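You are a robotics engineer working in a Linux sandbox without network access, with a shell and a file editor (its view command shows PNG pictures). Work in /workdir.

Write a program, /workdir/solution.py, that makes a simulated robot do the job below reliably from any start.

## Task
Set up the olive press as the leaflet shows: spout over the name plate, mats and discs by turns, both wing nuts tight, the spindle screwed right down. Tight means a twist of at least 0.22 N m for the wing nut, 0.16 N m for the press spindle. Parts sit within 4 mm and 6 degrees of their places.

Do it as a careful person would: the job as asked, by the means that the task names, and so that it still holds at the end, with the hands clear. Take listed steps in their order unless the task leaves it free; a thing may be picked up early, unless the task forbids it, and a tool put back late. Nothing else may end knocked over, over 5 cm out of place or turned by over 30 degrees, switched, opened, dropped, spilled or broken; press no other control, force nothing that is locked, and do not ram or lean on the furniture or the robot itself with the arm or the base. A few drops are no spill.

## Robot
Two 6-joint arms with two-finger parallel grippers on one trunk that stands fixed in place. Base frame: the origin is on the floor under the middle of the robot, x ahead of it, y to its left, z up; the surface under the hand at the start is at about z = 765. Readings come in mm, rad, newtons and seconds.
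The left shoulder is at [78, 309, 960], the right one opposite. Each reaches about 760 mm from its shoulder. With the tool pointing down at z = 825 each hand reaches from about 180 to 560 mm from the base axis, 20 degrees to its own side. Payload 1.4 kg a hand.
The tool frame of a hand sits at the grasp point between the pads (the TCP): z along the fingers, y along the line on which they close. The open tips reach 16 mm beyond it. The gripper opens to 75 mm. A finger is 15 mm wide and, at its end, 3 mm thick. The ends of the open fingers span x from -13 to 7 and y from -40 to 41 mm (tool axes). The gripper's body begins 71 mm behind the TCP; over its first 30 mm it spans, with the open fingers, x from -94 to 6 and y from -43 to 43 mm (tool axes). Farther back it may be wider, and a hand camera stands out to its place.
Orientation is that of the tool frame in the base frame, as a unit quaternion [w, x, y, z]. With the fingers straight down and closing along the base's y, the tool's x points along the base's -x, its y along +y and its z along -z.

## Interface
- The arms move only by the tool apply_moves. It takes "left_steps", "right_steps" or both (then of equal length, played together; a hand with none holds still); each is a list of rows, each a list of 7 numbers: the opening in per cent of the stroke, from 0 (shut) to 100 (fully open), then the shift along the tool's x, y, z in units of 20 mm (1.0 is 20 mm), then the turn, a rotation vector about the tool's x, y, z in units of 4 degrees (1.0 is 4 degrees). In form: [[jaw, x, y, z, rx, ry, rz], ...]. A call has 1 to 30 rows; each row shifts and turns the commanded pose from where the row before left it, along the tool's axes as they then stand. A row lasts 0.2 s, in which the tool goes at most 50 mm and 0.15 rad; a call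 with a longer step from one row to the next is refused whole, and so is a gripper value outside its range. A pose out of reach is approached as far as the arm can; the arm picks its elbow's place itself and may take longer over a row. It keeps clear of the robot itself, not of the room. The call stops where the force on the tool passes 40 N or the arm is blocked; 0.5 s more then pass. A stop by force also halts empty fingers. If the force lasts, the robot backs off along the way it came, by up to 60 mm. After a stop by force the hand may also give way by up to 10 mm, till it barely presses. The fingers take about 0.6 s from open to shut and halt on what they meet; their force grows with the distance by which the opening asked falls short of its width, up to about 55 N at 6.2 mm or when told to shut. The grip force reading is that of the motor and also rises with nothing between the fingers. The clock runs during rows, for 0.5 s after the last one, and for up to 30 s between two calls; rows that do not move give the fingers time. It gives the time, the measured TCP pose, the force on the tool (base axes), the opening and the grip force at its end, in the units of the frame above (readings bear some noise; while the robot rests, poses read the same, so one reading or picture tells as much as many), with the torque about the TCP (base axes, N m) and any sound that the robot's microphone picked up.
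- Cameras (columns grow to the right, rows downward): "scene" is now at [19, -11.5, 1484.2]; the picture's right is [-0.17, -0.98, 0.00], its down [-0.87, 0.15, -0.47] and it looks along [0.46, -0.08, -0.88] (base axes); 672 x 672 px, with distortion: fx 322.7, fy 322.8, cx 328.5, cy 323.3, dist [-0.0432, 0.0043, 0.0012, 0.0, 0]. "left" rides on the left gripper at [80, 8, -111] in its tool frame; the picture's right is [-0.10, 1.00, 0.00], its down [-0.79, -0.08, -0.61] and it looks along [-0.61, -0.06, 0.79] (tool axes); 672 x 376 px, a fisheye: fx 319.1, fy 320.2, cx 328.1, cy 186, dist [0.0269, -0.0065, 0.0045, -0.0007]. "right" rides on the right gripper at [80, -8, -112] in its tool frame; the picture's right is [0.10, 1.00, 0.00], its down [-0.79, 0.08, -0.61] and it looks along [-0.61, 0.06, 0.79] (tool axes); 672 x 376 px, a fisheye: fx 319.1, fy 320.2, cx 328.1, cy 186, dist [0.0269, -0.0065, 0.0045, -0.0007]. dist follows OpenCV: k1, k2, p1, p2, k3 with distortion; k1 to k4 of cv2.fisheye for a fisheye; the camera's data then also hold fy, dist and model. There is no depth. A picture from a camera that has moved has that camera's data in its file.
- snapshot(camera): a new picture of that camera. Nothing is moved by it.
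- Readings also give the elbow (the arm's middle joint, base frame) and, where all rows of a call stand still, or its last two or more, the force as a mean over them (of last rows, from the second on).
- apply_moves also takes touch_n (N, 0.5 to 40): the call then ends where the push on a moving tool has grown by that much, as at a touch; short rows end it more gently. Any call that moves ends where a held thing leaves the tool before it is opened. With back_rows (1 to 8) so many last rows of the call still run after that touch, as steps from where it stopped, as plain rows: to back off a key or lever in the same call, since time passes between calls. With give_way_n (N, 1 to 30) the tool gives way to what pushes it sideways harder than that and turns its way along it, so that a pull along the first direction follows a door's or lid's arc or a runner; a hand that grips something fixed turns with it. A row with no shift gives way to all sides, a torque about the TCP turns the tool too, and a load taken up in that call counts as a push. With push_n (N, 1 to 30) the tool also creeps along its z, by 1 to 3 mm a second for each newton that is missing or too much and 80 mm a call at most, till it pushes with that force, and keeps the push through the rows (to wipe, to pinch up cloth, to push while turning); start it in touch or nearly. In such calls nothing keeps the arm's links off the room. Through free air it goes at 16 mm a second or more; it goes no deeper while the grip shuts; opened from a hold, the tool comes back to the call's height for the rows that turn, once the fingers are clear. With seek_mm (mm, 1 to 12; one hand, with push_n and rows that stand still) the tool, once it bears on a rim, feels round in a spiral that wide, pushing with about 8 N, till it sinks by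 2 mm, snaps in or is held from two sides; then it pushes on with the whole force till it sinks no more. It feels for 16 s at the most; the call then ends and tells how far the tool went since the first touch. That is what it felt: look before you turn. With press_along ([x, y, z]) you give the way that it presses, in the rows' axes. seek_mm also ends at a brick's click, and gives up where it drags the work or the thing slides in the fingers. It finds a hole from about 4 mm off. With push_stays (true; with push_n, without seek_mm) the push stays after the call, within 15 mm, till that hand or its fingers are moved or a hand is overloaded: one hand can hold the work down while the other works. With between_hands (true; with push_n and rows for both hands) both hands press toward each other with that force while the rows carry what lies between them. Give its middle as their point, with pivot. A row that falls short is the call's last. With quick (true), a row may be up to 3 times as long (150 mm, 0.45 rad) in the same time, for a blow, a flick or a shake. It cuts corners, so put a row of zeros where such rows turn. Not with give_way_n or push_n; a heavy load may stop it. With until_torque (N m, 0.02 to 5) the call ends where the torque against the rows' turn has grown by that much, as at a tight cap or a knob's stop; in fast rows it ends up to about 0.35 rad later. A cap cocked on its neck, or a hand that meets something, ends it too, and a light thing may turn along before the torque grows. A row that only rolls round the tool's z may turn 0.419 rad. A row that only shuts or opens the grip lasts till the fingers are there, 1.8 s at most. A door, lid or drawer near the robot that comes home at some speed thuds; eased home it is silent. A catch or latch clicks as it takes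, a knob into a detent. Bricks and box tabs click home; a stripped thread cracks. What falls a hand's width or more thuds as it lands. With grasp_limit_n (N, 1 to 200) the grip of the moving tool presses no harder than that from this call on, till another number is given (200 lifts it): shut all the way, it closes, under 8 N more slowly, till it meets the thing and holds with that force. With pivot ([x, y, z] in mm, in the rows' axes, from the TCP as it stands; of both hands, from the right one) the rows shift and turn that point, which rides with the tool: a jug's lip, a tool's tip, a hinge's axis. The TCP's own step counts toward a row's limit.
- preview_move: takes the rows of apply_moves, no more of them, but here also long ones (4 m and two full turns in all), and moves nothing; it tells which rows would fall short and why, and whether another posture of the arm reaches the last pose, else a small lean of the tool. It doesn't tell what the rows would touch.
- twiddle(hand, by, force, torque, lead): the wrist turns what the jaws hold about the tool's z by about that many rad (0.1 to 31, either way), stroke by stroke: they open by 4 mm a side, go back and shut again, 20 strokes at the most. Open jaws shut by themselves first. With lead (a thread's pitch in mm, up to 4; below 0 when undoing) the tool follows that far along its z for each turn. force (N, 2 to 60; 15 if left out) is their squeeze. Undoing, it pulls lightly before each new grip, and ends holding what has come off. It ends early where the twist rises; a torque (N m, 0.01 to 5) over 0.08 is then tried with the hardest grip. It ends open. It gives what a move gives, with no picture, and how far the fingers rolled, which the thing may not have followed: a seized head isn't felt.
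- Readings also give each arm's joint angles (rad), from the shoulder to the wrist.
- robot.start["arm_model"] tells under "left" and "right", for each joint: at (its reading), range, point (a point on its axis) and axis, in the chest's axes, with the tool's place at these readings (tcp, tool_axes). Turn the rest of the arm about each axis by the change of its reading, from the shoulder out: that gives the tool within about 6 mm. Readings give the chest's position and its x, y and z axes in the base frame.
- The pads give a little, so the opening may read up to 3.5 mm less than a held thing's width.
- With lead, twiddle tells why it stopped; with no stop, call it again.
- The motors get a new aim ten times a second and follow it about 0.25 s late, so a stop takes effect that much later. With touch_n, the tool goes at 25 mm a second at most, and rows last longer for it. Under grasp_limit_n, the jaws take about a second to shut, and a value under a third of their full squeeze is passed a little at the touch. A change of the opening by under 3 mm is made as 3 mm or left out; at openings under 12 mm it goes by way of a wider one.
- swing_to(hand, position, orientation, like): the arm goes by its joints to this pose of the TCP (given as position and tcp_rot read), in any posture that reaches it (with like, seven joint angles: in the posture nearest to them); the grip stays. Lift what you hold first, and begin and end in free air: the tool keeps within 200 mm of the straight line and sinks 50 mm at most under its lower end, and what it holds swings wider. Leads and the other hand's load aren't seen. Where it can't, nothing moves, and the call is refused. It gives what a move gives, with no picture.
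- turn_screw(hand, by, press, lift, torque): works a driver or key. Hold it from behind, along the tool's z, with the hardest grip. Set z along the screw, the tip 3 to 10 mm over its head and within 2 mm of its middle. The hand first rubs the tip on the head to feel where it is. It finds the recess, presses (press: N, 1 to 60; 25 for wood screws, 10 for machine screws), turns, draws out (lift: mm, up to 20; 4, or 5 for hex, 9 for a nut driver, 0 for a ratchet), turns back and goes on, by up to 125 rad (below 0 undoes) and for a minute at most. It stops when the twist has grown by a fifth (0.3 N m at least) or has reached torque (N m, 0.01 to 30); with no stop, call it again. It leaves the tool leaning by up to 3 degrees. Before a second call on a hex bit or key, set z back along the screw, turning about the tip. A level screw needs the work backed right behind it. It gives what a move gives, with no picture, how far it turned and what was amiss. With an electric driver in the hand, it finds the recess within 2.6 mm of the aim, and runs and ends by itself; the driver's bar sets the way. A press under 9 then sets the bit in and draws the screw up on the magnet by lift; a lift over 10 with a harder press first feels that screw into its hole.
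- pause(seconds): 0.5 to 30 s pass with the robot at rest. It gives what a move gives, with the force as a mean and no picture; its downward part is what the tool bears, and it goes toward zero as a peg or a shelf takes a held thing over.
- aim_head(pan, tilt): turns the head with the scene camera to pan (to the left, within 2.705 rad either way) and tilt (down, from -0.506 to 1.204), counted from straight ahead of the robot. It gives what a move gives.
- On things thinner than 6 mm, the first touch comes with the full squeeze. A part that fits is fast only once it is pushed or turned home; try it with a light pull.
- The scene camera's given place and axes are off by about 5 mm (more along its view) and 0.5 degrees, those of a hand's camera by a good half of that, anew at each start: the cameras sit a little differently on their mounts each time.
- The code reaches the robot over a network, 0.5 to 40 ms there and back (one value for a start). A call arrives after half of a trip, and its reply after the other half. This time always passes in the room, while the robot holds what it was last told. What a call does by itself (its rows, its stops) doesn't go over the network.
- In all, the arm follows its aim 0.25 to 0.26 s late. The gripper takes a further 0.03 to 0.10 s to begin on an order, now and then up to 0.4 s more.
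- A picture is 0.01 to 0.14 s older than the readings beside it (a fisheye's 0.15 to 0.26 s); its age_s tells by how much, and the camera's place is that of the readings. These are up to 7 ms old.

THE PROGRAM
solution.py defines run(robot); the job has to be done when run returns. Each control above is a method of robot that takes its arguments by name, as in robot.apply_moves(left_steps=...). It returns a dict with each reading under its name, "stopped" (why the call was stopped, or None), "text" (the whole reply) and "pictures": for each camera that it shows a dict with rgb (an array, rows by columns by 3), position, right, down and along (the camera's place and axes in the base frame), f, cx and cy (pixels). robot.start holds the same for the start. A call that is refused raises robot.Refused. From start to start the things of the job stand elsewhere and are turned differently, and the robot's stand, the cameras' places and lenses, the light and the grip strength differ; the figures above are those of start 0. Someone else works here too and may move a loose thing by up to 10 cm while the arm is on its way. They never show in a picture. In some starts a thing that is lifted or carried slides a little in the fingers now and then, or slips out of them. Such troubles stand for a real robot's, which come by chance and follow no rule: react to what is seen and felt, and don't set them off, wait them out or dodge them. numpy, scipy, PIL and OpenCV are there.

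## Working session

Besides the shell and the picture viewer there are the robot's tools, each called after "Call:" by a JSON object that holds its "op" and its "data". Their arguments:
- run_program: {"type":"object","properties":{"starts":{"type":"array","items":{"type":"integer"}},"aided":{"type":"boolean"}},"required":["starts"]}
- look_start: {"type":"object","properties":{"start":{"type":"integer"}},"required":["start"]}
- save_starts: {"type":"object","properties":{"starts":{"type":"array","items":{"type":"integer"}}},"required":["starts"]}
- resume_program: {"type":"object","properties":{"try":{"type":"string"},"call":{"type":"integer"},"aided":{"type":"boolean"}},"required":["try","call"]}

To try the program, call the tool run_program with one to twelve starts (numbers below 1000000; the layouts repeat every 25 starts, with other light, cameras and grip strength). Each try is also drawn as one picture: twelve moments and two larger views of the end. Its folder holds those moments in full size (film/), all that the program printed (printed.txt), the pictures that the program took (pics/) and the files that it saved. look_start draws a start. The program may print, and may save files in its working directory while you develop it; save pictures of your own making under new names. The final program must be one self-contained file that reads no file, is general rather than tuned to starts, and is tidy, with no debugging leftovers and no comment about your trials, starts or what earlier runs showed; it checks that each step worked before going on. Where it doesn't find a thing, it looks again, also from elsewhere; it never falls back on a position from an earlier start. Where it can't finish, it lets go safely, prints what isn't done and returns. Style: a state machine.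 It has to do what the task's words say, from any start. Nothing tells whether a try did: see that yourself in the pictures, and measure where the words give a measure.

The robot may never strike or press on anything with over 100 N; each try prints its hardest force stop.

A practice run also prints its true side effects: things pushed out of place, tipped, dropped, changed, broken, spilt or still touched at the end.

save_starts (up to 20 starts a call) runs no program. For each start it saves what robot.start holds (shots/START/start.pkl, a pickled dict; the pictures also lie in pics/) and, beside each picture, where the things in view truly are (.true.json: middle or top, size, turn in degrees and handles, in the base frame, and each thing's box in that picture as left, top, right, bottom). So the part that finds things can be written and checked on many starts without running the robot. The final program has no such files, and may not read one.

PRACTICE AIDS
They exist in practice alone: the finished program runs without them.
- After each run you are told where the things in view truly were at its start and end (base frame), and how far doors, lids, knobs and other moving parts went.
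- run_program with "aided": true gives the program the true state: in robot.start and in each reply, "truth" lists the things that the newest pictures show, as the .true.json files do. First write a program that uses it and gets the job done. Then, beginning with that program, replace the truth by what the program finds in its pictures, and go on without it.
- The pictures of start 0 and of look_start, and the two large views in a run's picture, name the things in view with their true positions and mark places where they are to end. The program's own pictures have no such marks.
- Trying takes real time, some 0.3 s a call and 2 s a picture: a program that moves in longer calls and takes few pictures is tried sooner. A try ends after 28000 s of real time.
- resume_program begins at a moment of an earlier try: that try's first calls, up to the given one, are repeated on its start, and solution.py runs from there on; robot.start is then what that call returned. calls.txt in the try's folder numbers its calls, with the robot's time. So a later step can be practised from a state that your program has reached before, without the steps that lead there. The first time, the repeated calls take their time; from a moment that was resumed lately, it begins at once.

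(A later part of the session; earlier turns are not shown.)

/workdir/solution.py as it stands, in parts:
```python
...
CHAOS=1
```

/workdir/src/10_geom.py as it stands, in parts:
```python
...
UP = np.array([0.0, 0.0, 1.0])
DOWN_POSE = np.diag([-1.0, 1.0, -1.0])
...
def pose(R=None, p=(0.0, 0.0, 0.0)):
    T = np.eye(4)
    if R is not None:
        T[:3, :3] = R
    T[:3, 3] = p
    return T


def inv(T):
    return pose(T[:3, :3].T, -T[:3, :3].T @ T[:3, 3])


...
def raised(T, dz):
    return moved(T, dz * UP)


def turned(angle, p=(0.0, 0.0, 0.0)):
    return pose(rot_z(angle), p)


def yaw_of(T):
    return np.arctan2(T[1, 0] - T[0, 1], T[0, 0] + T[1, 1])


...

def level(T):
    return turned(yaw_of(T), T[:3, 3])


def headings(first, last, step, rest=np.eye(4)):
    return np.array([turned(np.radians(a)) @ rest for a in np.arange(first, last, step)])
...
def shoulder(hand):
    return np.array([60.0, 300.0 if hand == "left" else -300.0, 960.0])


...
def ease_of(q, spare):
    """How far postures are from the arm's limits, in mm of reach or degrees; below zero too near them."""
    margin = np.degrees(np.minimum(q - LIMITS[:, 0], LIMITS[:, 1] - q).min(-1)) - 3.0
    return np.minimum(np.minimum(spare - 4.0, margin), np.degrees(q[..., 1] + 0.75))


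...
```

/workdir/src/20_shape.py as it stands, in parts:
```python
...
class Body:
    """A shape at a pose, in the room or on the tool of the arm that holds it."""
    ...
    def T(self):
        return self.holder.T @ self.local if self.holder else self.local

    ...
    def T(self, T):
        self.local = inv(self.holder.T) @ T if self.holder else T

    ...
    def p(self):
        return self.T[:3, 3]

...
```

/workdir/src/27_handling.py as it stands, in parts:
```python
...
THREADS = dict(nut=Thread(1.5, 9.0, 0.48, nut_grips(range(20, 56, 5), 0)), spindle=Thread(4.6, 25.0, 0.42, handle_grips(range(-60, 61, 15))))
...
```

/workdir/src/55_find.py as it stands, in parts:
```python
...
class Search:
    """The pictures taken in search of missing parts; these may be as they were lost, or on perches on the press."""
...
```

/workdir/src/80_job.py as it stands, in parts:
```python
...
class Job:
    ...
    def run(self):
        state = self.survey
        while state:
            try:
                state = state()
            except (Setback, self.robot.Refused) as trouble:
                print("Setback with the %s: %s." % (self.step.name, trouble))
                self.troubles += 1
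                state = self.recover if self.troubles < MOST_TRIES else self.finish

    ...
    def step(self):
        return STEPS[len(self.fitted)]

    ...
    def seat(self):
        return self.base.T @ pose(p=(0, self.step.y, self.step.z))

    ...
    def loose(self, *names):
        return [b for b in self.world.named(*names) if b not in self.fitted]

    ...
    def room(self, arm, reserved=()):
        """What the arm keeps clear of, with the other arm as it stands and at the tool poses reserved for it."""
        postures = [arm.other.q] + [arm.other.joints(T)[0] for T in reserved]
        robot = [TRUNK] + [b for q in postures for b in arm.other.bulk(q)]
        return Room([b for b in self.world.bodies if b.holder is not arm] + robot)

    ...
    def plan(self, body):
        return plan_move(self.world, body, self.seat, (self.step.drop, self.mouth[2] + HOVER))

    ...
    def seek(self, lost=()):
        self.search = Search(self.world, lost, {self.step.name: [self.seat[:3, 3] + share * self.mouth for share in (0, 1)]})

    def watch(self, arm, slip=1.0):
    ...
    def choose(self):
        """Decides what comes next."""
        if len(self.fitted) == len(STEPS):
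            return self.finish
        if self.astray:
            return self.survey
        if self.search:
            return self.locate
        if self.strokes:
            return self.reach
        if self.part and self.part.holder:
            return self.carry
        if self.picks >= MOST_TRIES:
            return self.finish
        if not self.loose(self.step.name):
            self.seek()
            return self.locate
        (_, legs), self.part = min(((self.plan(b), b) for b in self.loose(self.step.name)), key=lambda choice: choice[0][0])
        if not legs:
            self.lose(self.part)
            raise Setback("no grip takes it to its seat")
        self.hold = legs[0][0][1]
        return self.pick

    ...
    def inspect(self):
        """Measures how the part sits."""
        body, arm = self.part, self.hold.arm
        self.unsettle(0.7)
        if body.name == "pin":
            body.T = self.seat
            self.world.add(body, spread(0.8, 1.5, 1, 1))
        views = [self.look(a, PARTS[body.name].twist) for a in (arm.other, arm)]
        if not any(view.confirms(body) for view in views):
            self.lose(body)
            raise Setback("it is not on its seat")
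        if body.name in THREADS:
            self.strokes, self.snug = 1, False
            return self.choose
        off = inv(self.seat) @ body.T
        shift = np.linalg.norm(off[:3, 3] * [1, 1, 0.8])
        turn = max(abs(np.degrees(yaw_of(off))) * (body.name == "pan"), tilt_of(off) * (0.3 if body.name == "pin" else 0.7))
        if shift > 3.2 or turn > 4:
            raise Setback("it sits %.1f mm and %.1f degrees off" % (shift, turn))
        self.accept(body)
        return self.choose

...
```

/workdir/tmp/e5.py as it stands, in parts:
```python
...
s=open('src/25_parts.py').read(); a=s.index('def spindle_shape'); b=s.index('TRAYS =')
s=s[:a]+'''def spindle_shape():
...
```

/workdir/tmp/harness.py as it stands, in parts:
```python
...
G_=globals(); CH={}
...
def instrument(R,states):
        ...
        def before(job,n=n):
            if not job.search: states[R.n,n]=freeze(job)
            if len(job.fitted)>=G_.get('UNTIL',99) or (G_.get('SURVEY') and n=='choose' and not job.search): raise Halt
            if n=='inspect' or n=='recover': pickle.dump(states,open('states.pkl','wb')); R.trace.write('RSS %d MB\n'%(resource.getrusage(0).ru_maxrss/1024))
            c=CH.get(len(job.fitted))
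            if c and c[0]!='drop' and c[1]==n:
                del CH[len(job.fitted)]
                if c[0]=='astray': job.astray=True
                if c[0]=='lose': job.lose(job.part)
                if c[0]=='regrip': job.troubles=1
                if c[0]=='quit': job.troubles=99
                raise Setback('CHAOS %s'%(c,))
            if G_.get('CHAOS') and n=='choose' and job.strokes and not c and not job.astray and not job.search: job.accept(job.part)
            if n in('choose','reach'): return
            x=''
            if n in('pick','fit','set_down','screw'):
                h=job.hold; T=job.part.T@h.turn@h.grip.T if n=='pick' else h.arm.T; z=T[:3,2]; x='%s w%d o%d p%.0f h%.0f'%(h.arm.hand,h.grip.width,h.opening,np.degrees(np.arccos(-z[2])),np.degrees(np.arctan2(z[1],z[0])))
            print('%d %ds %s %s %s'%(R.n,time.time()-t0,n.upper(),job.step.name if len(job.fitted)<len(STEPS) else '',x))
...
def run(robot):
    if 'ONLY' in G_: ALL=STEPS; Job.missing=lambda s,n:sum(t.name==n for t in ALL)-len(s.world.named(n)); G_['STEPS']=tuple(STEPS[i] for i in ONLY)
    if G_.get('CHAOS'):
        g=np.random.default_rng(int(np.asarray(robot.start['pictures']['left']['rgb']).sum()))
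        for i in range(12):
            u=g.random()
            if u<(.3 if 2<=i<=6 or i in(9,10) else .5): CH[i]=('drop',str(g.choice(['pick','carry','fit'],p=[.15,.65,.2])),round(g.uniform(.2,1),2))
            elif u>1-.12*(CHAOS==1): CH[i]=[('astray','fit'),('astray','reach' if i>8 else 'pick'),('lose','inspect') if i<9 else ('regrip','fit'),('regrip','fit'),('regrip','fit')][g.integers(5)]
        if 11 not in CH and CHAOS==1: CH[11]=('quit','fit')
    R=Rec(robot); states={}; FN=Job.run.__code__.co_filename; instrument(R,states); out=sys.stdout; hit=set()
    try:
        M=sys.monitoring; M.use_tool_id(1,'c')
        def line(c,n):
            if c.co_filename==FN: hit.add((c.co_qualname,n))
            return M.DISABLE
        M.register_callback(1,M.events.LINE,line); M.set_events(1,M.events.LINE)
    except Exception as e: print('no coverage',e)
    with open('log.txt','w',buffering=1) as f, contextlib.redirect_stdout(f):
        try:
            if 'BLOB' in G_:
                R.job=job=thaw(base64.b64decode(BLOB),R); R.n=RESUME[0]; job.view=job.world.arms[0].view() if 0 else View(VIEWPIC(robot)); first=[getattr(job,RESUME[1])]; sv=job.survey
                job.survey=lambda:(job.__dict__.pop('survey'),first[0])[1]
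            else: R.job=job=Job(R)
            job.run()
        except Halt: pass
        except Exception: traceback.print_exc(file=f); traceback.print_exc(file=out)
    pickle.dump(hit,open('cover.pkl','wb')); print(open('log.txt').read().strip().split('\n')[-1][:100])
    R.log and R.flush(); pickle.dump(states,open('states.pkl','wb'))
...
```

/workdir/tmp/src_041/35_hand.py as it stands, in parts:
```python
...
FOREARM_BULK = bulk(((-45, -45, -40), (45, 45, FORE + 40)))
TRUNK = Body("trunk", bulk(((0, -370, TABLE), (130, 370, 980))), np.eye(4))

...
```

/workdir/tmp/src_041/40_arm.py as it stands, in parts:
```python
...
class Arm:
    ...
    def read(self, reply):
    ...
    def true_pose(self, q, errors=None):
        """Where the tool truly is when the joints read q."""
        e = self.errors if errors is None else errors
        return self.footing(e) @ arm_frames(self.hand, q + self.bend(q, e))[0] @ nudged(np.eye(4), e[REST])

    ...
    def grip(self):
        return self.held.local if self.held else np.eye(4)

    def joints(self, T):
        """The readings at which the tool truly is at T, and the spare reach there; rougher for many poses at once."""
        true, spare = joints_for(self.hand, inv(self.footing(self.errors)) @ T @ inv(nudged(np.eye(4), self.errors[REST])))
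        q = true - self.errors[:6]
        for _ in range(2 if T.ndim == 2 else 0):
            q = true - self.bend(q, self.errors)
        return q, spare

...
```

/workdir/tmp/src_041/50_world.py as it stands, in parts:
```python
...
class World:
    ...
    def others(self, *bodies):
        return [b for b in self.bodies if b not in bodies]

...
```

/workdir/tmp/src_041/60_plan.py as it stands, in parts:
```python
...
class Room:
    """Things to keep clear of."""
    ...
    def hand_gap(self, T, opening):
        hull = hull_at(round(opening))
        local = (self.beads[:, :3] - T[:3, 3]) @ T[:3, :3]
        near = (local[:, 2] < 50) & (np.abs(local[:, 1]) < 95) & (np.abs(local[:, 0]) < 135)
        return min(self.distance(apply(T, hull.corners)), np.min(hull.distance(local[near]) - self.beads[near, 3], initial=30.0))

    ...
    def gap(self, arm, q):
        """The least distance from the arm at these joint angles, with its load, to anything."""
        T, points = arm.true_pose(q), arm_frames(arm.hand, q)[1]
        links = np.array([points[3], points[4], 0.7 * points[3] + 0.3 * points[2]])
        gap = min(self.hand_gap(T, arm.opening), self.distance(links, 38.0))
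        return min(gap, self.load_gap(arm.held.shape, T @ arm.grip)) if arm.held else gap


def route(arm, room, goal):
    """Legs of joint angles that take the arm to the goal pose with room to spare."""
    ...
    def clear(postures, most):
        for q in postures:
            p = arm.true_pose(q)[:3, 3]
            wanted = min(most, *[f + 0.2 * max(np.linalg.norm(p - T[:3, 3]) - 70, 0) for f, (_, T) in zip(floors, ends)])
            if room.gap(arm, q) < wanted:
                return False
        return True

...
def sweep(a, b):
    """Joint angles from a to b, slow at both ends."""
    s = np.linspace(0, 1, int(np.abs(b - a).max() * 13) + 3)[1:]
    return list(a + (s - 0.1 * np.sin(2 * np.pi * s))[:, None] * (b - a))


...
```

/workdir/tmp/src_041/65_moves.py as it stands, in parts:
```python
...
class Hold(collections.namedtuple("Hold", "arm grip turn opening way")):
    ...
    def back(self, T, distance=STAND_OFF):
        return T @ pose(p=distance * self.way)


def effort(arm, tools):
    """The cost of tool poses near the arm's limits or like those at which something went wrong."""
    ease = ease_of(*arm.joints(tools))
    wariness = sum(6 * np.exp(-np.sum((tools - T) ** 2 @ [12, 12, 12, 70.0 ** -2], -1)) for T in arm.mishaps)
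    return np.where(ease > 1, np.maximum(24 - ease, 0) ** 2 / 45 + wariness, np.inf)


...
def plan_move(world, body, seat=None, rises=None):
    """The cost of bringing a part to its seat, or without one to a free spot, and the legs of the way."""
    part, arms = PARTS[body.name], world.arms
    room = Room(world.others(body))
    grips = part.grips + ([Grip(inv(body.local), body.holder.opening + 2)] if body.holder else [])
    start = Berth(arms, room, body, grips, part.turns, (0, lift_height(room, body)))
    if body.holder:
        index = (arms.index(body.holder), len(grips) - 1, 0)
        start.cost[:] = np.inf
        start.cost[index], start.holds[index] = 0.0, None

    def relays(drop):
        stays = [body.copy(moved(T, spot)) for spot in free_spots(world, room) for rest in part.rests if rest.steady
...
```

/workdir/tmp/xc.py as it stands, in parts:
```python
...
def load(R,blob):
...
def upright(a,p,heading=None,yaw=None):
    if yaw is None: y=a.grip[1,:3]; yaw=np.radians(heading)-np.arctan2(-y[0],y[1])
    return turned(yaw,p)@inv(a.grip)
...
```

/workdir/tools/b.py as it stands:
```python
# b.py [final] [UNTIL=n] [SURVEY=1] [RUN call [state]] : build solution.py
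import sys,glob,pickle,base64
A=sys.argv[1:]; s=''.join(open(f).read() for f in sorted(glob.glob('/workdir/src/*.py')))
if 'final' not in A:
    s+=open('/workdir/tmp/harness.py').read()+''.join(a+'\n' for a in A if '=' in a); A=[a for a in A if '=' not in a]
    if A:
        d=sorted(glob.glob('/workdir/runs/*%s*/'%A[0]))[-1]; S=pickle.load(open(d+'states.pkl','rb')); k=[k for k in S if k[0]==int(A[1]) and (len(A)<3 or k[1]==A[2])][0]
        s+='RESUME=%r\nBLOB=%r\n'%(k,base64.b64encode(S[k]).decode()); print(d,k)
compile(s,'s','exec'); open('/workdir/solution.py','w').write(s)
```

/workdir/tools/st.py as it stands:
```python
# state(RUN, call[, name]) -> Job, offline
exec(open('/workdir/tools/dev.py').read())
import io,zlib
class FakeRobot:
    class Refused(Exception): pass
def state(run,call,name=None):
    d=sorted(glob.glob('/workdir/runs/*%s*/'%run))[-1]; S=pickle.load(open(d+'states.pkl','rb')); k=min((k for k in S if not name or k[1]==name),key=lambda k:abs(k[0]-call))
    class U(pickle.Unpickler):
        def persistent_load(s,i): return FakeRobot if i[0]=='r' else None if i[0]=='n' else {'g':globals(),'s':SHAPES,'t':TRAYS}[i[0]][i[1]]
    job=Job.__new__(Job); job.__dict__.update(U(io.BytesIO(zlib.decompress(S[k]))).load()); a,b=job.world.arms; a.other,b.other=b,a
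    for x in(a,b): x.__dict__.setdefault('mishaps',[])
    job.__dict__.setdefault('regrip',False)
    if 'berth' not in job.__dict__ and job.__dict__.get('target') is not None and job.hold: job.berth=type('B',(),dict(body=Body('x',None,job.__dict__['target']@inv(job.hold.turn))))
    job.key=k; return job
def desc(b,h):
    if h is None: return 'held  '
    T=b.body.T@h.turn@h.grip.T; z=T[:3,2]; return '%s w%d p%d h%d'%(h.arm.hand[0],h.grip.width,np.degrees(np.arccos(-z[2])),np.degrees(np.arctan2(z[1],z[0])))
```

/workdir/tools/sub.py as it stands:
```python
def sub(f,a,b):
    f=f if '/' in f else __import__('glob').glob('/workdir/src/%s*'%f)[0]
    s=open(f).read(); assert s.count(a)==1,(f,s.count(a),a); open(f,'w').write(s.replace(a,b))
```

```bash
cd /workdir && cp -r src tmp/src_042 && cat tools/sub.py && cat > tmp/e1.py <<'E'
exec(open('/workdir/tools/sub.py').read())
sub('10','''def level(T):
    return turned(yaw_of(T), T[:3, 3])


''','')
sub('60','''            p = arm.true_pose(q)[:3, 3]
            wanted = min(most, *[f + 0.2 * max(np.linalg.norm(p - T[:3, 3]) - 70, 0) for f, (_, T) in zip(floors, ends)])
            if room.gap(arm, q) < wanted:
''','''            beyond = [np.linalg.norm((arm.true_pose(q) - T)[:3, 3]) - 70 for _, T in ends]
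            if room.gap(arm, q) < min(most, *[f if d < 0 else max(f, 0) + 0.2 * d for f, d in zip(floors, beyond)]):
''')
sub('65','''    room = Room(world.others(body))
    grips''','''    room = Room(world.others(body) + [TRUNK])
    grips''')
sub('80','''        if not self.loose(self.step.name):
            self.seek()
            return self.locate
        (_, legs), self.part = min(((self.plan(b), b) for b in self.loose(self.step.name)), key=lambda choice: choice[0][0])
''','''        loose = self.loose(self.step.name)
        if not loose:
            self.seek()
            return self.locate
        in_the_way = [b for b in loose if np.linalg.norm((b.p - self.base.p)[:2]) < 100]
        (_, legs), self.part = min(((self.plan(b), b) for b in in_the_way or loose), key=lambda choice: choice[0][0])
''')
sub('80','''        if shift > 3.2 or turn > 4:''','''        # Mats and discs lean along with the pin, until the block sets it upright.
        if shift > (5.5 if self.step.drop and abs(off[2, 3]) < 3.5 else 3.2) or turn > 4:''')
sub('80','''        self.search = Search(self.world, lost, {self.step.name: [self.seat[:3, 3] + share * self.mouth for share in (0, 1)]})
''','''        name = self.step.name
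        shifts = [0 * UP, self.mouth] + [-thread.length * UP for thread in [THREADS.get(name)] if thread]
        self.search = Search(self.world, lost, {name: self.seat[:3, 3] + shifts})
''')
E
python tmp/e1.py
cat > tmp/r7.py <<'E'
exec(open('/workdir/tools/st.py').read())
import sys,time
T0=TRUNK; FAR=Body('trunk',TRUNK.shape,pose(p=(-900,0,0)))
for d in sorted(glob.glob('/workdir/runs/%s_*/'%sys.argv[1])):
    run=d.split('/')[-2]; S=pickle.load(open(d+'states.pkl','rb')); n=0
    for k in S:
        if k[1]!='pick': continue
        job=state(run,k[0],'pick'); r=[]
        for TRUNK in (FAR,T0):
            c,legs=job.plan(job.part); r.append((round(c,1),[(desc(*a),desc(*b),b[0].body.p.round()[:2].tolist()) for a,b in legs]))
        n+=1
        if abs(r[0][0]-r[1][0])>0.05: print(run,k,job.part.name,job.part.p.round(),'\n   ',r[0],'\n   ',r[1],flush=True)
    print(run,n,flush=True)
E
(OMP_NUM_THREADS=1 timeout 560 python tmp/r7.py 041 > tmp/o1.txt 2>&1 &  OMP_NUM_THREADS=1 timeout 560 python tmp/r7.py 035 > tmp/o2.txt 2>&1; wait); cat tmp/o1.txt tmp/o2.txt | sed 's/np.float64//g' | cut -c1-250
```

```text
def sub(f,a,b):
    f=f if '/' in f else __import__('glob').glob('/workdir/src/%s*'%f)[0]
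    s=open(f).read(); assert s.count(a)==1,(f,s.count(a),a); open(f,'w').write(s.replace(a,b))
041_start150 14
041_start151 13
041_start152 14
041_start153 12
041_start155 (320, 'pick') beam [374. -32. 768.] 
    ((31.3), [('r w32 p32 h-29', 'r w32 p29 h90', [544.0, -6.0])]) 
    ((31.6), [('l w32 p52 h-29', 'l w32 p50 h-90', [544.0, -6.0])])
041_start155 14
041_start157 12
041_start158 12
041_start161 12
041_start162 (312, 'pick') beam [ 264. -373.  772.] 
    ((23.3), [('l w32 p56 h-65', 'l w32 p50 h-90', [509.0, -62.0])]) 
    ((32.2), [('r w32 p41 h50', 'r w32 p29 h90', [509.0, -62.0])])
041_start162 (317, 'pick') beam [ 264. -373.  772.] 
    ((23.3), [('l w32 p56 h-65', 'l w32 p50 h-90', [509.0, -62.0])]) 
    ((32.2), [('r w32 p41 h50', 'r w32 p29 h90', [509.0, -62.0])])
041_start162 15
041_start166 17
035_start125 12
035_start129 13
035_start131 12
035_start135 14
035_start137 (289, 'pick') beam [ 263. -371.  773.] 
    ((21.9), [('l w32 p55 h-66', 'l w32 p50 h-90', [509.0, -61.0])]) 
    ((30.4), [('r w32 p40 h51', 'r w32 p29 h89', [509.0, -61.0])])
035_start137 (305, 'pick') beam [320. -36. 768.] 
    ((11.2), [('r w32 p48 h-30', 'r w32 p49 h89', [509.0, -61.0])]) 
    ((11.6), [('r w32 p48 h-30', 'r w32 p49 h89', [509.0, -61.0])])
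035_start137 13
035_start138 12
035_start144 13
035_start145 13
035_start146 14
035_start149 12
```

```bash
cd /workdir && cat tools/lg.sh; awk '/^28[0-9] /{f=1} f{print} /^33[0-9] /{exit}' runs/035_start137/log.txt | cut -c1-170 | head -40; echo; awk '/^31[0-9] /{f=1} f{print} /^35[0-9] /{exit}' runs/041_start162/log.txt | cut -c1-170| head -40
cat > tmp/r8.py <<'E'
exec(open('/workdir/tools/st.py').read())
for run,c in (('041_start162',317),('035_start137',289),('041_start155',320)):
    job=state(run,c,'pick'); c,legs=job.plan(job.part)
    for b,h in legs[0]:
        i=[i for i,x in b.holds.items() if x is h][0]; T=b.tools[i[1:]]
        print(run,desc(b,h),'cost %.1f'%b.cost[i],'effort',effort(h.arm,np.array([T,*[s[i[1:]] for s in b.stations]])),'ease',ease_of(*h.arm.joints(np.array([T,b.stations[2][i[1:]],h.back(T)]))),'gap %.1f'%b.room.hand_gap(T,h.opening),'grip',h.grip.cost,h.grip.T[:3,3], np.degrees(h.arm.joints(T)[0]))
E
python tmp/r8.py
```

```text
#!/bin/bash
# lg.sh RUN from to [grep]
d=$(ls -d /workdir/runs/*$1* | tail -1); sed -n "${2:-1},${3:-9999}p" $d/log.txt | grep -E "${4:-.}" | sed 's/  */ /g; s/\[ /[/g; s/ \]/]/g; s/\([0-9]\)\.\([] ]\)/\1\2/g; s/-0\([] ]\)/0\1/g; s/\.0\([], ]\)/\1/g; s/,//g; s/TRUE/T/' | cut -c1-${W:-150}
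281 959s INSPECT block 
  [52]l block 0.59/59 d2.3/0.7 [508.9 -62.9 859.6] y40 t0.6 
  [53]r block 0.65/124 d0.8/0.3 [508.4 -62.2 859.7] y40 t0.4 
Setback with the beam: no grip takes it to its seat.
283 963s RECOVER beam 
283 963s LOCATE beam 
  [54]r base 0.68/91 tray 0.66/116 tray 0.67/173 
289 974s LOCATE beam 
  found beam [ 263.2 -371.3  772.8] y1 t29.0
289 979s PICK beam right w32 o40 p29 h2
  [55]r beam 0.72/112 d1.2/0.4 [ 262.5 -370.6  773.4] y-179 t29.0 
  closed 31.6 miss [ 0.8 -0.1  0.7]
  [56]r beam 0.55/103 d1.1/0.1 [ 264.6 -370.4  798.5] y-179 t29.5 
298 998s CARRY beam 
300 1010s SET_DOWN beam right w33 o49 p0 h68
  [57]r beam 0.54/103 d1.1/0.4 [325.  -36.  797.7] y-121 t0.3 
  [58]r beam 0.75/112 d1.1/0.8 [320.4 -36.1 767.8] y-120 t1.4 
305 1020s PICK beam right w32 o48 p49 h-30
  [59]r beam 0.75/107 d2.7/1.3 [320.6 -35.8 765.1] y-120 t0.6  LOW leaflet 0.12/73
  closed 31.6 miss [ 0.3 -0.1 -0. ]
  [60]r beam 0.62/120 d1.6/0.6 [320.8 -36.6 787.2] y-120 t0.2  LOW leaflet 0.09/57
317 1040s CARRY beam 
320 1058s FIT beam right w33 o49 p49 h90
  [61]r beam 0.59/119 d0.7/0.2 [508.7 -61.1 938.4] y-0 t0.7  LOW leaflet 0.13/64
  [62]l beam 0.76/51 d0.5/0.1 [508.9 -61.6 938.3] y-0 t0.8 
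  settle 4  lower True mouth [ 0.  0. 30.] from [-0.2 -1.2 -0.5] to [ 0.5 -0.8  1.7]
336 1112s INSPECT beam 

310 1478s INSPECT block 
  [58]l block 0.55/64 d0.5/0.6 [507.8 -60.8 860. ] y50 t0.5 
  [59]r block 0.67/127 d1.5/0.2 [508.9 -61.7 859.6] y50 t0.3 
312 1482s PICK beam left w32 o40 p56 h-66
  SHORT 317 ut of reach, approached as far as the arm can: row 22 (row 22: the arm would meet the robot's body; short by 3.0 mm and 0.017 rad)
Setback with the beam: the left arm fell short.
317 1493s RECOVER beam 
317 1493s PICK beam left w32 o40 p56 h-66
  [60]l beam 0.54/114 d1.7/0.8 [ 263.6 -371.9  772.7] y-178 t29.1 
  closed 31.2 miss [-1.4 -0.1  1.5]
  [61]l beam 0.63/121 d2.3/0.7 [ 265.1 -372.4  794.7] y-178 t29.1 
328 1512s CARRY beam 
330 1522s FIT beam left w33 o49 p50 h-90
  [62]l beam 0.66/121 d1.3/0.3 [508.4 -61.7 939.1] y180 t0.3  LOW leaflet 0.14/67
  [63]r beam 0.70/72 d0.6/0.2 [508.1 -61.2 939. ] y180 t0.3  LOW leaflet 0.22/46
  settle 3  lower True mouth [ 0.  0. 30.] from [-0.3  0.2  3.5] to [ 0.7  0.2 -0.3]
346 1575s INSPECT beam 
  [64]r beam 0.63/90 d0.2/0.6 [509.  -61.6 896.6] y179 t0.3 
  [65]l beam 0.46/99 d0.6/0.8 [509.1 -61.  896.5] y-180 t0.2  LOW leaflet 0.09/67
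348 1583s PICK nut right w19 o35 p34 h32
  [66]r nut 0.73/46 d0.5/0.3 [ 474.6 -302.9  772.5] y9 t0.8 
  closed 18.6 miss [-0.6 -0.7  0. ]
  [67]r nut 0.71/41 d0.6/0.5 [ 473.1 -303.5  794.7] y10 t1.1 
359 1614s CARRY nut 
041_start162 r w32 p41 h50 cost 11.5 effort [0. 0. 0. 0.] ease [44.42 39.5  35.92] gap 1.7 grip 5.777777777777778 [ 0.   64.37 21.56] [-61.71  36.13 122.25  40.71  39.67 -12.16]
041_start162 r w32 p29 h90 cost 8.7 effort [0.81 1.14 2.29 3.92] ease [17.96 10.72 11.17] gap 16.9 grip 5.777777777777778 [ 0.   64.37 21.56] [  6.31  43.77  68.15  65.21  32.08 -97.02]
035_start137 r w32 p40 h51 cost 9.7 effort [0. 0. 0. 0.] ease [43.66 38.74 35.22] gap 2.5 grip 5.777777777777778 [ 0.   64.37 21.56] [-61.23  36.   121.72  41.45  38.86 -12.88]
035_start137 r w32 p29 h89 cost 8.7 effort [0.85 1.14 2.29 3.92] ease [17.83 10.72 11.17] gap 16.9 grip 5.777777777777778 [ 0.   64.37 21.56] [  6.17  43.96  68.    65.21  32.   -97.14]
041_start155 l w32 p52 h-29 cost 5.0 effort [0. 0. 0. 0.] ease [34.87 35.52 36.24] gap 2.2 grip 4.390123456790123 [ -0.   -44.72  21.27] [-54.52  27.72 137.11 -34.1   20.08  18.97]
041_start155 l w32 p50 h-90 cost 14.6 effort [ 0.96  2.95  6.27 11.16] ease [17.43  1.59  2.35] gap 19.8 grip 4.390123456790123 [ -0.   -44.72  21.27] [-18.56  54.14  46.3   58.93 -46.17 -59.09]
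```

```bash
cd /workdir && python - <<'E'
exec(open('/workdir/tools/sub.py').read())
sub('35','(130, 370, 980)','(122, 370, 980)')
E
python tmp/r8.py | cut -c1-200
cat > tmp/r9.py <<'E'
exec(open('/workdir/tools/st.py').read())
for d in sorted(glob.glob('/workdir/runs/04[12]_*/')+glob.glob('/workdir/runs/035_*/')):
    run=d.split('/')[-2]; S=pickle.load(open(d+'states.pkl','rb'))
    for k in S:
        if k[1]!='fit': continue
        job=state(run,k[0],'fit')
        if job.part.name=='beam': print(run,k,inv(job.part.local)[:3,3])
E
python tmp/r9.py
```

```text
041_start162 r w32 p41 h50 cost 10.9 effort [0. 0. 0. 0.] ease [44.52 43.14 37.09] gap 1.7 grip 4.790123456790123 [ 0.   44.37 21.56] [-59.85  33.56 127.46  36.73  40.25 -14.39]
041_start162 r w32 p29 h90 cost 7.0 effort [1.75 1.75 1.76 3.23] ease [15.12 11.95 12.4 ] gap 15.8 grip 4.790123456790123 [ 0.   44.37 21.56] [  8.78  44.02  67.75  63.95  31.91 -99.85]
035_start137 r w32 p40 h51 cost 9.1 effort [0. 0. 0. 0.] ease [45.02 42.33 36.39] gap 2.6 grip 4.790123456790123 [ 0.   44.37 21.56] [-59.36  33.41 126.91  37.52  39.44 -15.11]
035_start137 r w32 p29 h89 cost 7.0 effort [1.8  1.8  1.8  3.23] ease [15.   11.95 12.4 ] gap 15.8 grip 4.790123456790123 [ 0.   44.37 21.56] [  8.64  44.22  67.58  63.95  31.83 -99.98]
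041_start155 r w32 p32 h-29 cost 4.6 effort [0. 0. 0. 0.] ease [31.84 31.79 31.76] gap 2.3 grip 4.160493827160494 [ 0.   84.37 17.56] [ 69.86  47.35  96.2   43.12 -31.72  83.13]
041_start155 r w32 p29 h90 cost 14.7 effort [ 2.69  4.62  7.39 11.52] ease [12.99  1.23  1.91] gap 16.9 grip 4.160493827160494 [ 0.   84.37 17.56] [ 10.78  55.87  47.16  71.9   29.61 -97.62]
035_start125 (293, 'fit') [ -0.4  -47.98  16.93]
035_start129 (291, 'fit') [  0.15 -26.08  13.28]
035_start131 (289, 'fit') [  0.03 -45.71  11.53]
035_start135 (354, 'fit') [-0.08 17.06 12.44]
035_start137 (320, 'fit') [-0.19 -5.9  18.07]
035_start138 (307, 'fit') [-0.   14.79 16.5 ]
035_start144 (289, 'fit') [ 0.   -4.75 17.57]
035_start145 (300, 'fit') [ 0.05 -2.57 17.78]
035_start146 (305, 'fit') [-0.05 18.49 17.67]
035_start149 (292, 'fit') [-0.16 16.28 15.72]
041_start150 (321, 'fit') [ -0.08 -45.    12.71]
041_start151 (301, 'fit') [  0.19 -64.57  13.71]
041_start152 (311, 'fit') [ 0.02 18.13 18.48]
041_start153 (292, 'fit') [-10.57  42.31  10.2 ]
041_start155 (334, 'fit') [ 0.18 86.92 15.68]
041_start157 (288, 'fit') [ 0.07 -3.18 18.42]
041_start158 (298, 'fit') [-0.05 16.92 17.88]
041_start161 (287, 'fit') [-0.04 -1.96 14.32]
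041_start162 (330, 'fit') [ -0.02 -25.57  23.52]
041_start166 (365, 'fit') [ 0.03 85.75 12.7 ]
042_start101 (392, 'fit') [-0.02 16.1  16.99]
042_start102 (393, 'fit') [10.57 37.21 10.14]
042_start103 (408, 'fit') [-10.63  42.49  10.06]
042_start103 (465, 'fit') [-0.2  -3.62 18.21]
042_start106 (389, 'fit') [ -0.19 -44.76  21.89]
042_start107 (350, 'fit') [-0.02 -2.73 17.49]
042_start109 (395, 'fit') [-0.21 17.5  17.25]
```

```bash
cd /workdir && python - <<'E'
exec(open('/workdir/tools/sub.py').read())
sub('80','except (Setback, self.robot.Refused) as trouble:','except (Setback, self.robot.Refused, np.linalg.LinAlgError) as trouble:')
sub('tmp/harness.py',"""        if 11 not in CH and CHAOS==1""","""        if CHAOS==3:
            CH.clear(); CH.update({i:('drop','carry',round(g.uniform(.02,.22),2)) for i in range(12) if g.random()<(.25 if 2<=i<=6 else .4 if i in(9,10) else .55)})
        if 11 not in CH and CHAOS==1""")
sub('tmp/harness.py',"""            if n=='inspect' or n=='recover'""","""            if G_.get('CHAOS')==3 and n=='fit' and len(job.fitted)==11: print('SPINDLE OVER SEAT'); raise Halt
            if n=='inspect' or n=='recover'""")
E
cat > tmp/r10.py <<'E'
exec(open('/workdir/tools/st.py').read())
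import sys
for d in sorted(glob.glob('/workdir/runs/%s_*/'%sys.argv[1])):
    run=d.split('/')[-2]; S=pickle.load(open(d+'states.pkl','rb')); n=low=0
    for k in S:
        if k[1] not in('pick','carry'): continue
        job=state(run,k[0],k[1]); arm=job.hold.arm
        if k[1]=='pick': h=job.hold; goal=h.back(job.part.T@h.turn@h.grip.T); arm.opening=h.opening
        else:
            legs=not job.regrip and job.plan(job.part)[1] or plan_move(job.world,job.part)[1]
            if not legs: print(run,k,'no legs'); continue
            job.berth,job.hold=legs[0][1]; goal=raised(job.target,job.berth.rises[1])@inv(arm.grip)
        o=arm.other; T=pose(DOWN_POSE, shoulder(o.hand)*[1,1.55,1]+[195,0,30]); o.q=o.goal=o.joints(T)[0]
        room=job.room(arm); g=[room.gap(arm,q) for q in (arm.goal,arm.joints(goal)[0])]; n+=1
        try:
            out,over,back=route(arm,room,goal); m=min(room.gap(arm,q) for q in out+sweep(out[-1],over)+back)
            if m<1: print(run,k,job.part.name,np.round(g,1),round(m,1))
        except Setback as e: print(run,k,job.part.name,np.round(g,1),e)
    print(run,n,flush=True)
E
(OMP_NUM_THREADS=1 timeout 560 python tmp/r10.py 041 > tmp/o1.txt 2>&1 &  OMP_NUM_THREADS=1 timeout 560 python tmp/r10.py 042 > tmp/o2.txt 2>&1; wait); cat tmp/o1.txt tmp/o2.txt | cut -c1-200; python tools/b.py CHAOS=3
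```

```text
041_start150 29
041_start151 26
041_start152 27
041_start153 24
041_start155 27
041_start157 24
041_start158 24
041_start161 24
041_start162 (312, 'pick') beam [ 30.  -38.1] -38.1
041_start162 (317, 'pick') beam [-35.8 -38.1] -38.1
041_start162 (328, 'carry') beam [-24.2  11.5] -24.2
041_start162 28
041_start166 33
042_start100 18
042_start101 (624, 'carry') spindle [-38.1  29.2] -38.1
042_start101 (1095, 'pick') spindle [ 0.2 16.8] 0.2
042_start101 48
042_start102 (1422, 'pick') spindle [-0.9 21.5] -1.5
042_start102 54
042_start103 (564, 'carry') no legs
042_start103 37
042_start104 7
042_start105 6
042_start106 36
042_start107 33
042_start109 (374, 'pick') beam [ 30.  -11.8] -11.8
042_start109 39
042_start113 33
```

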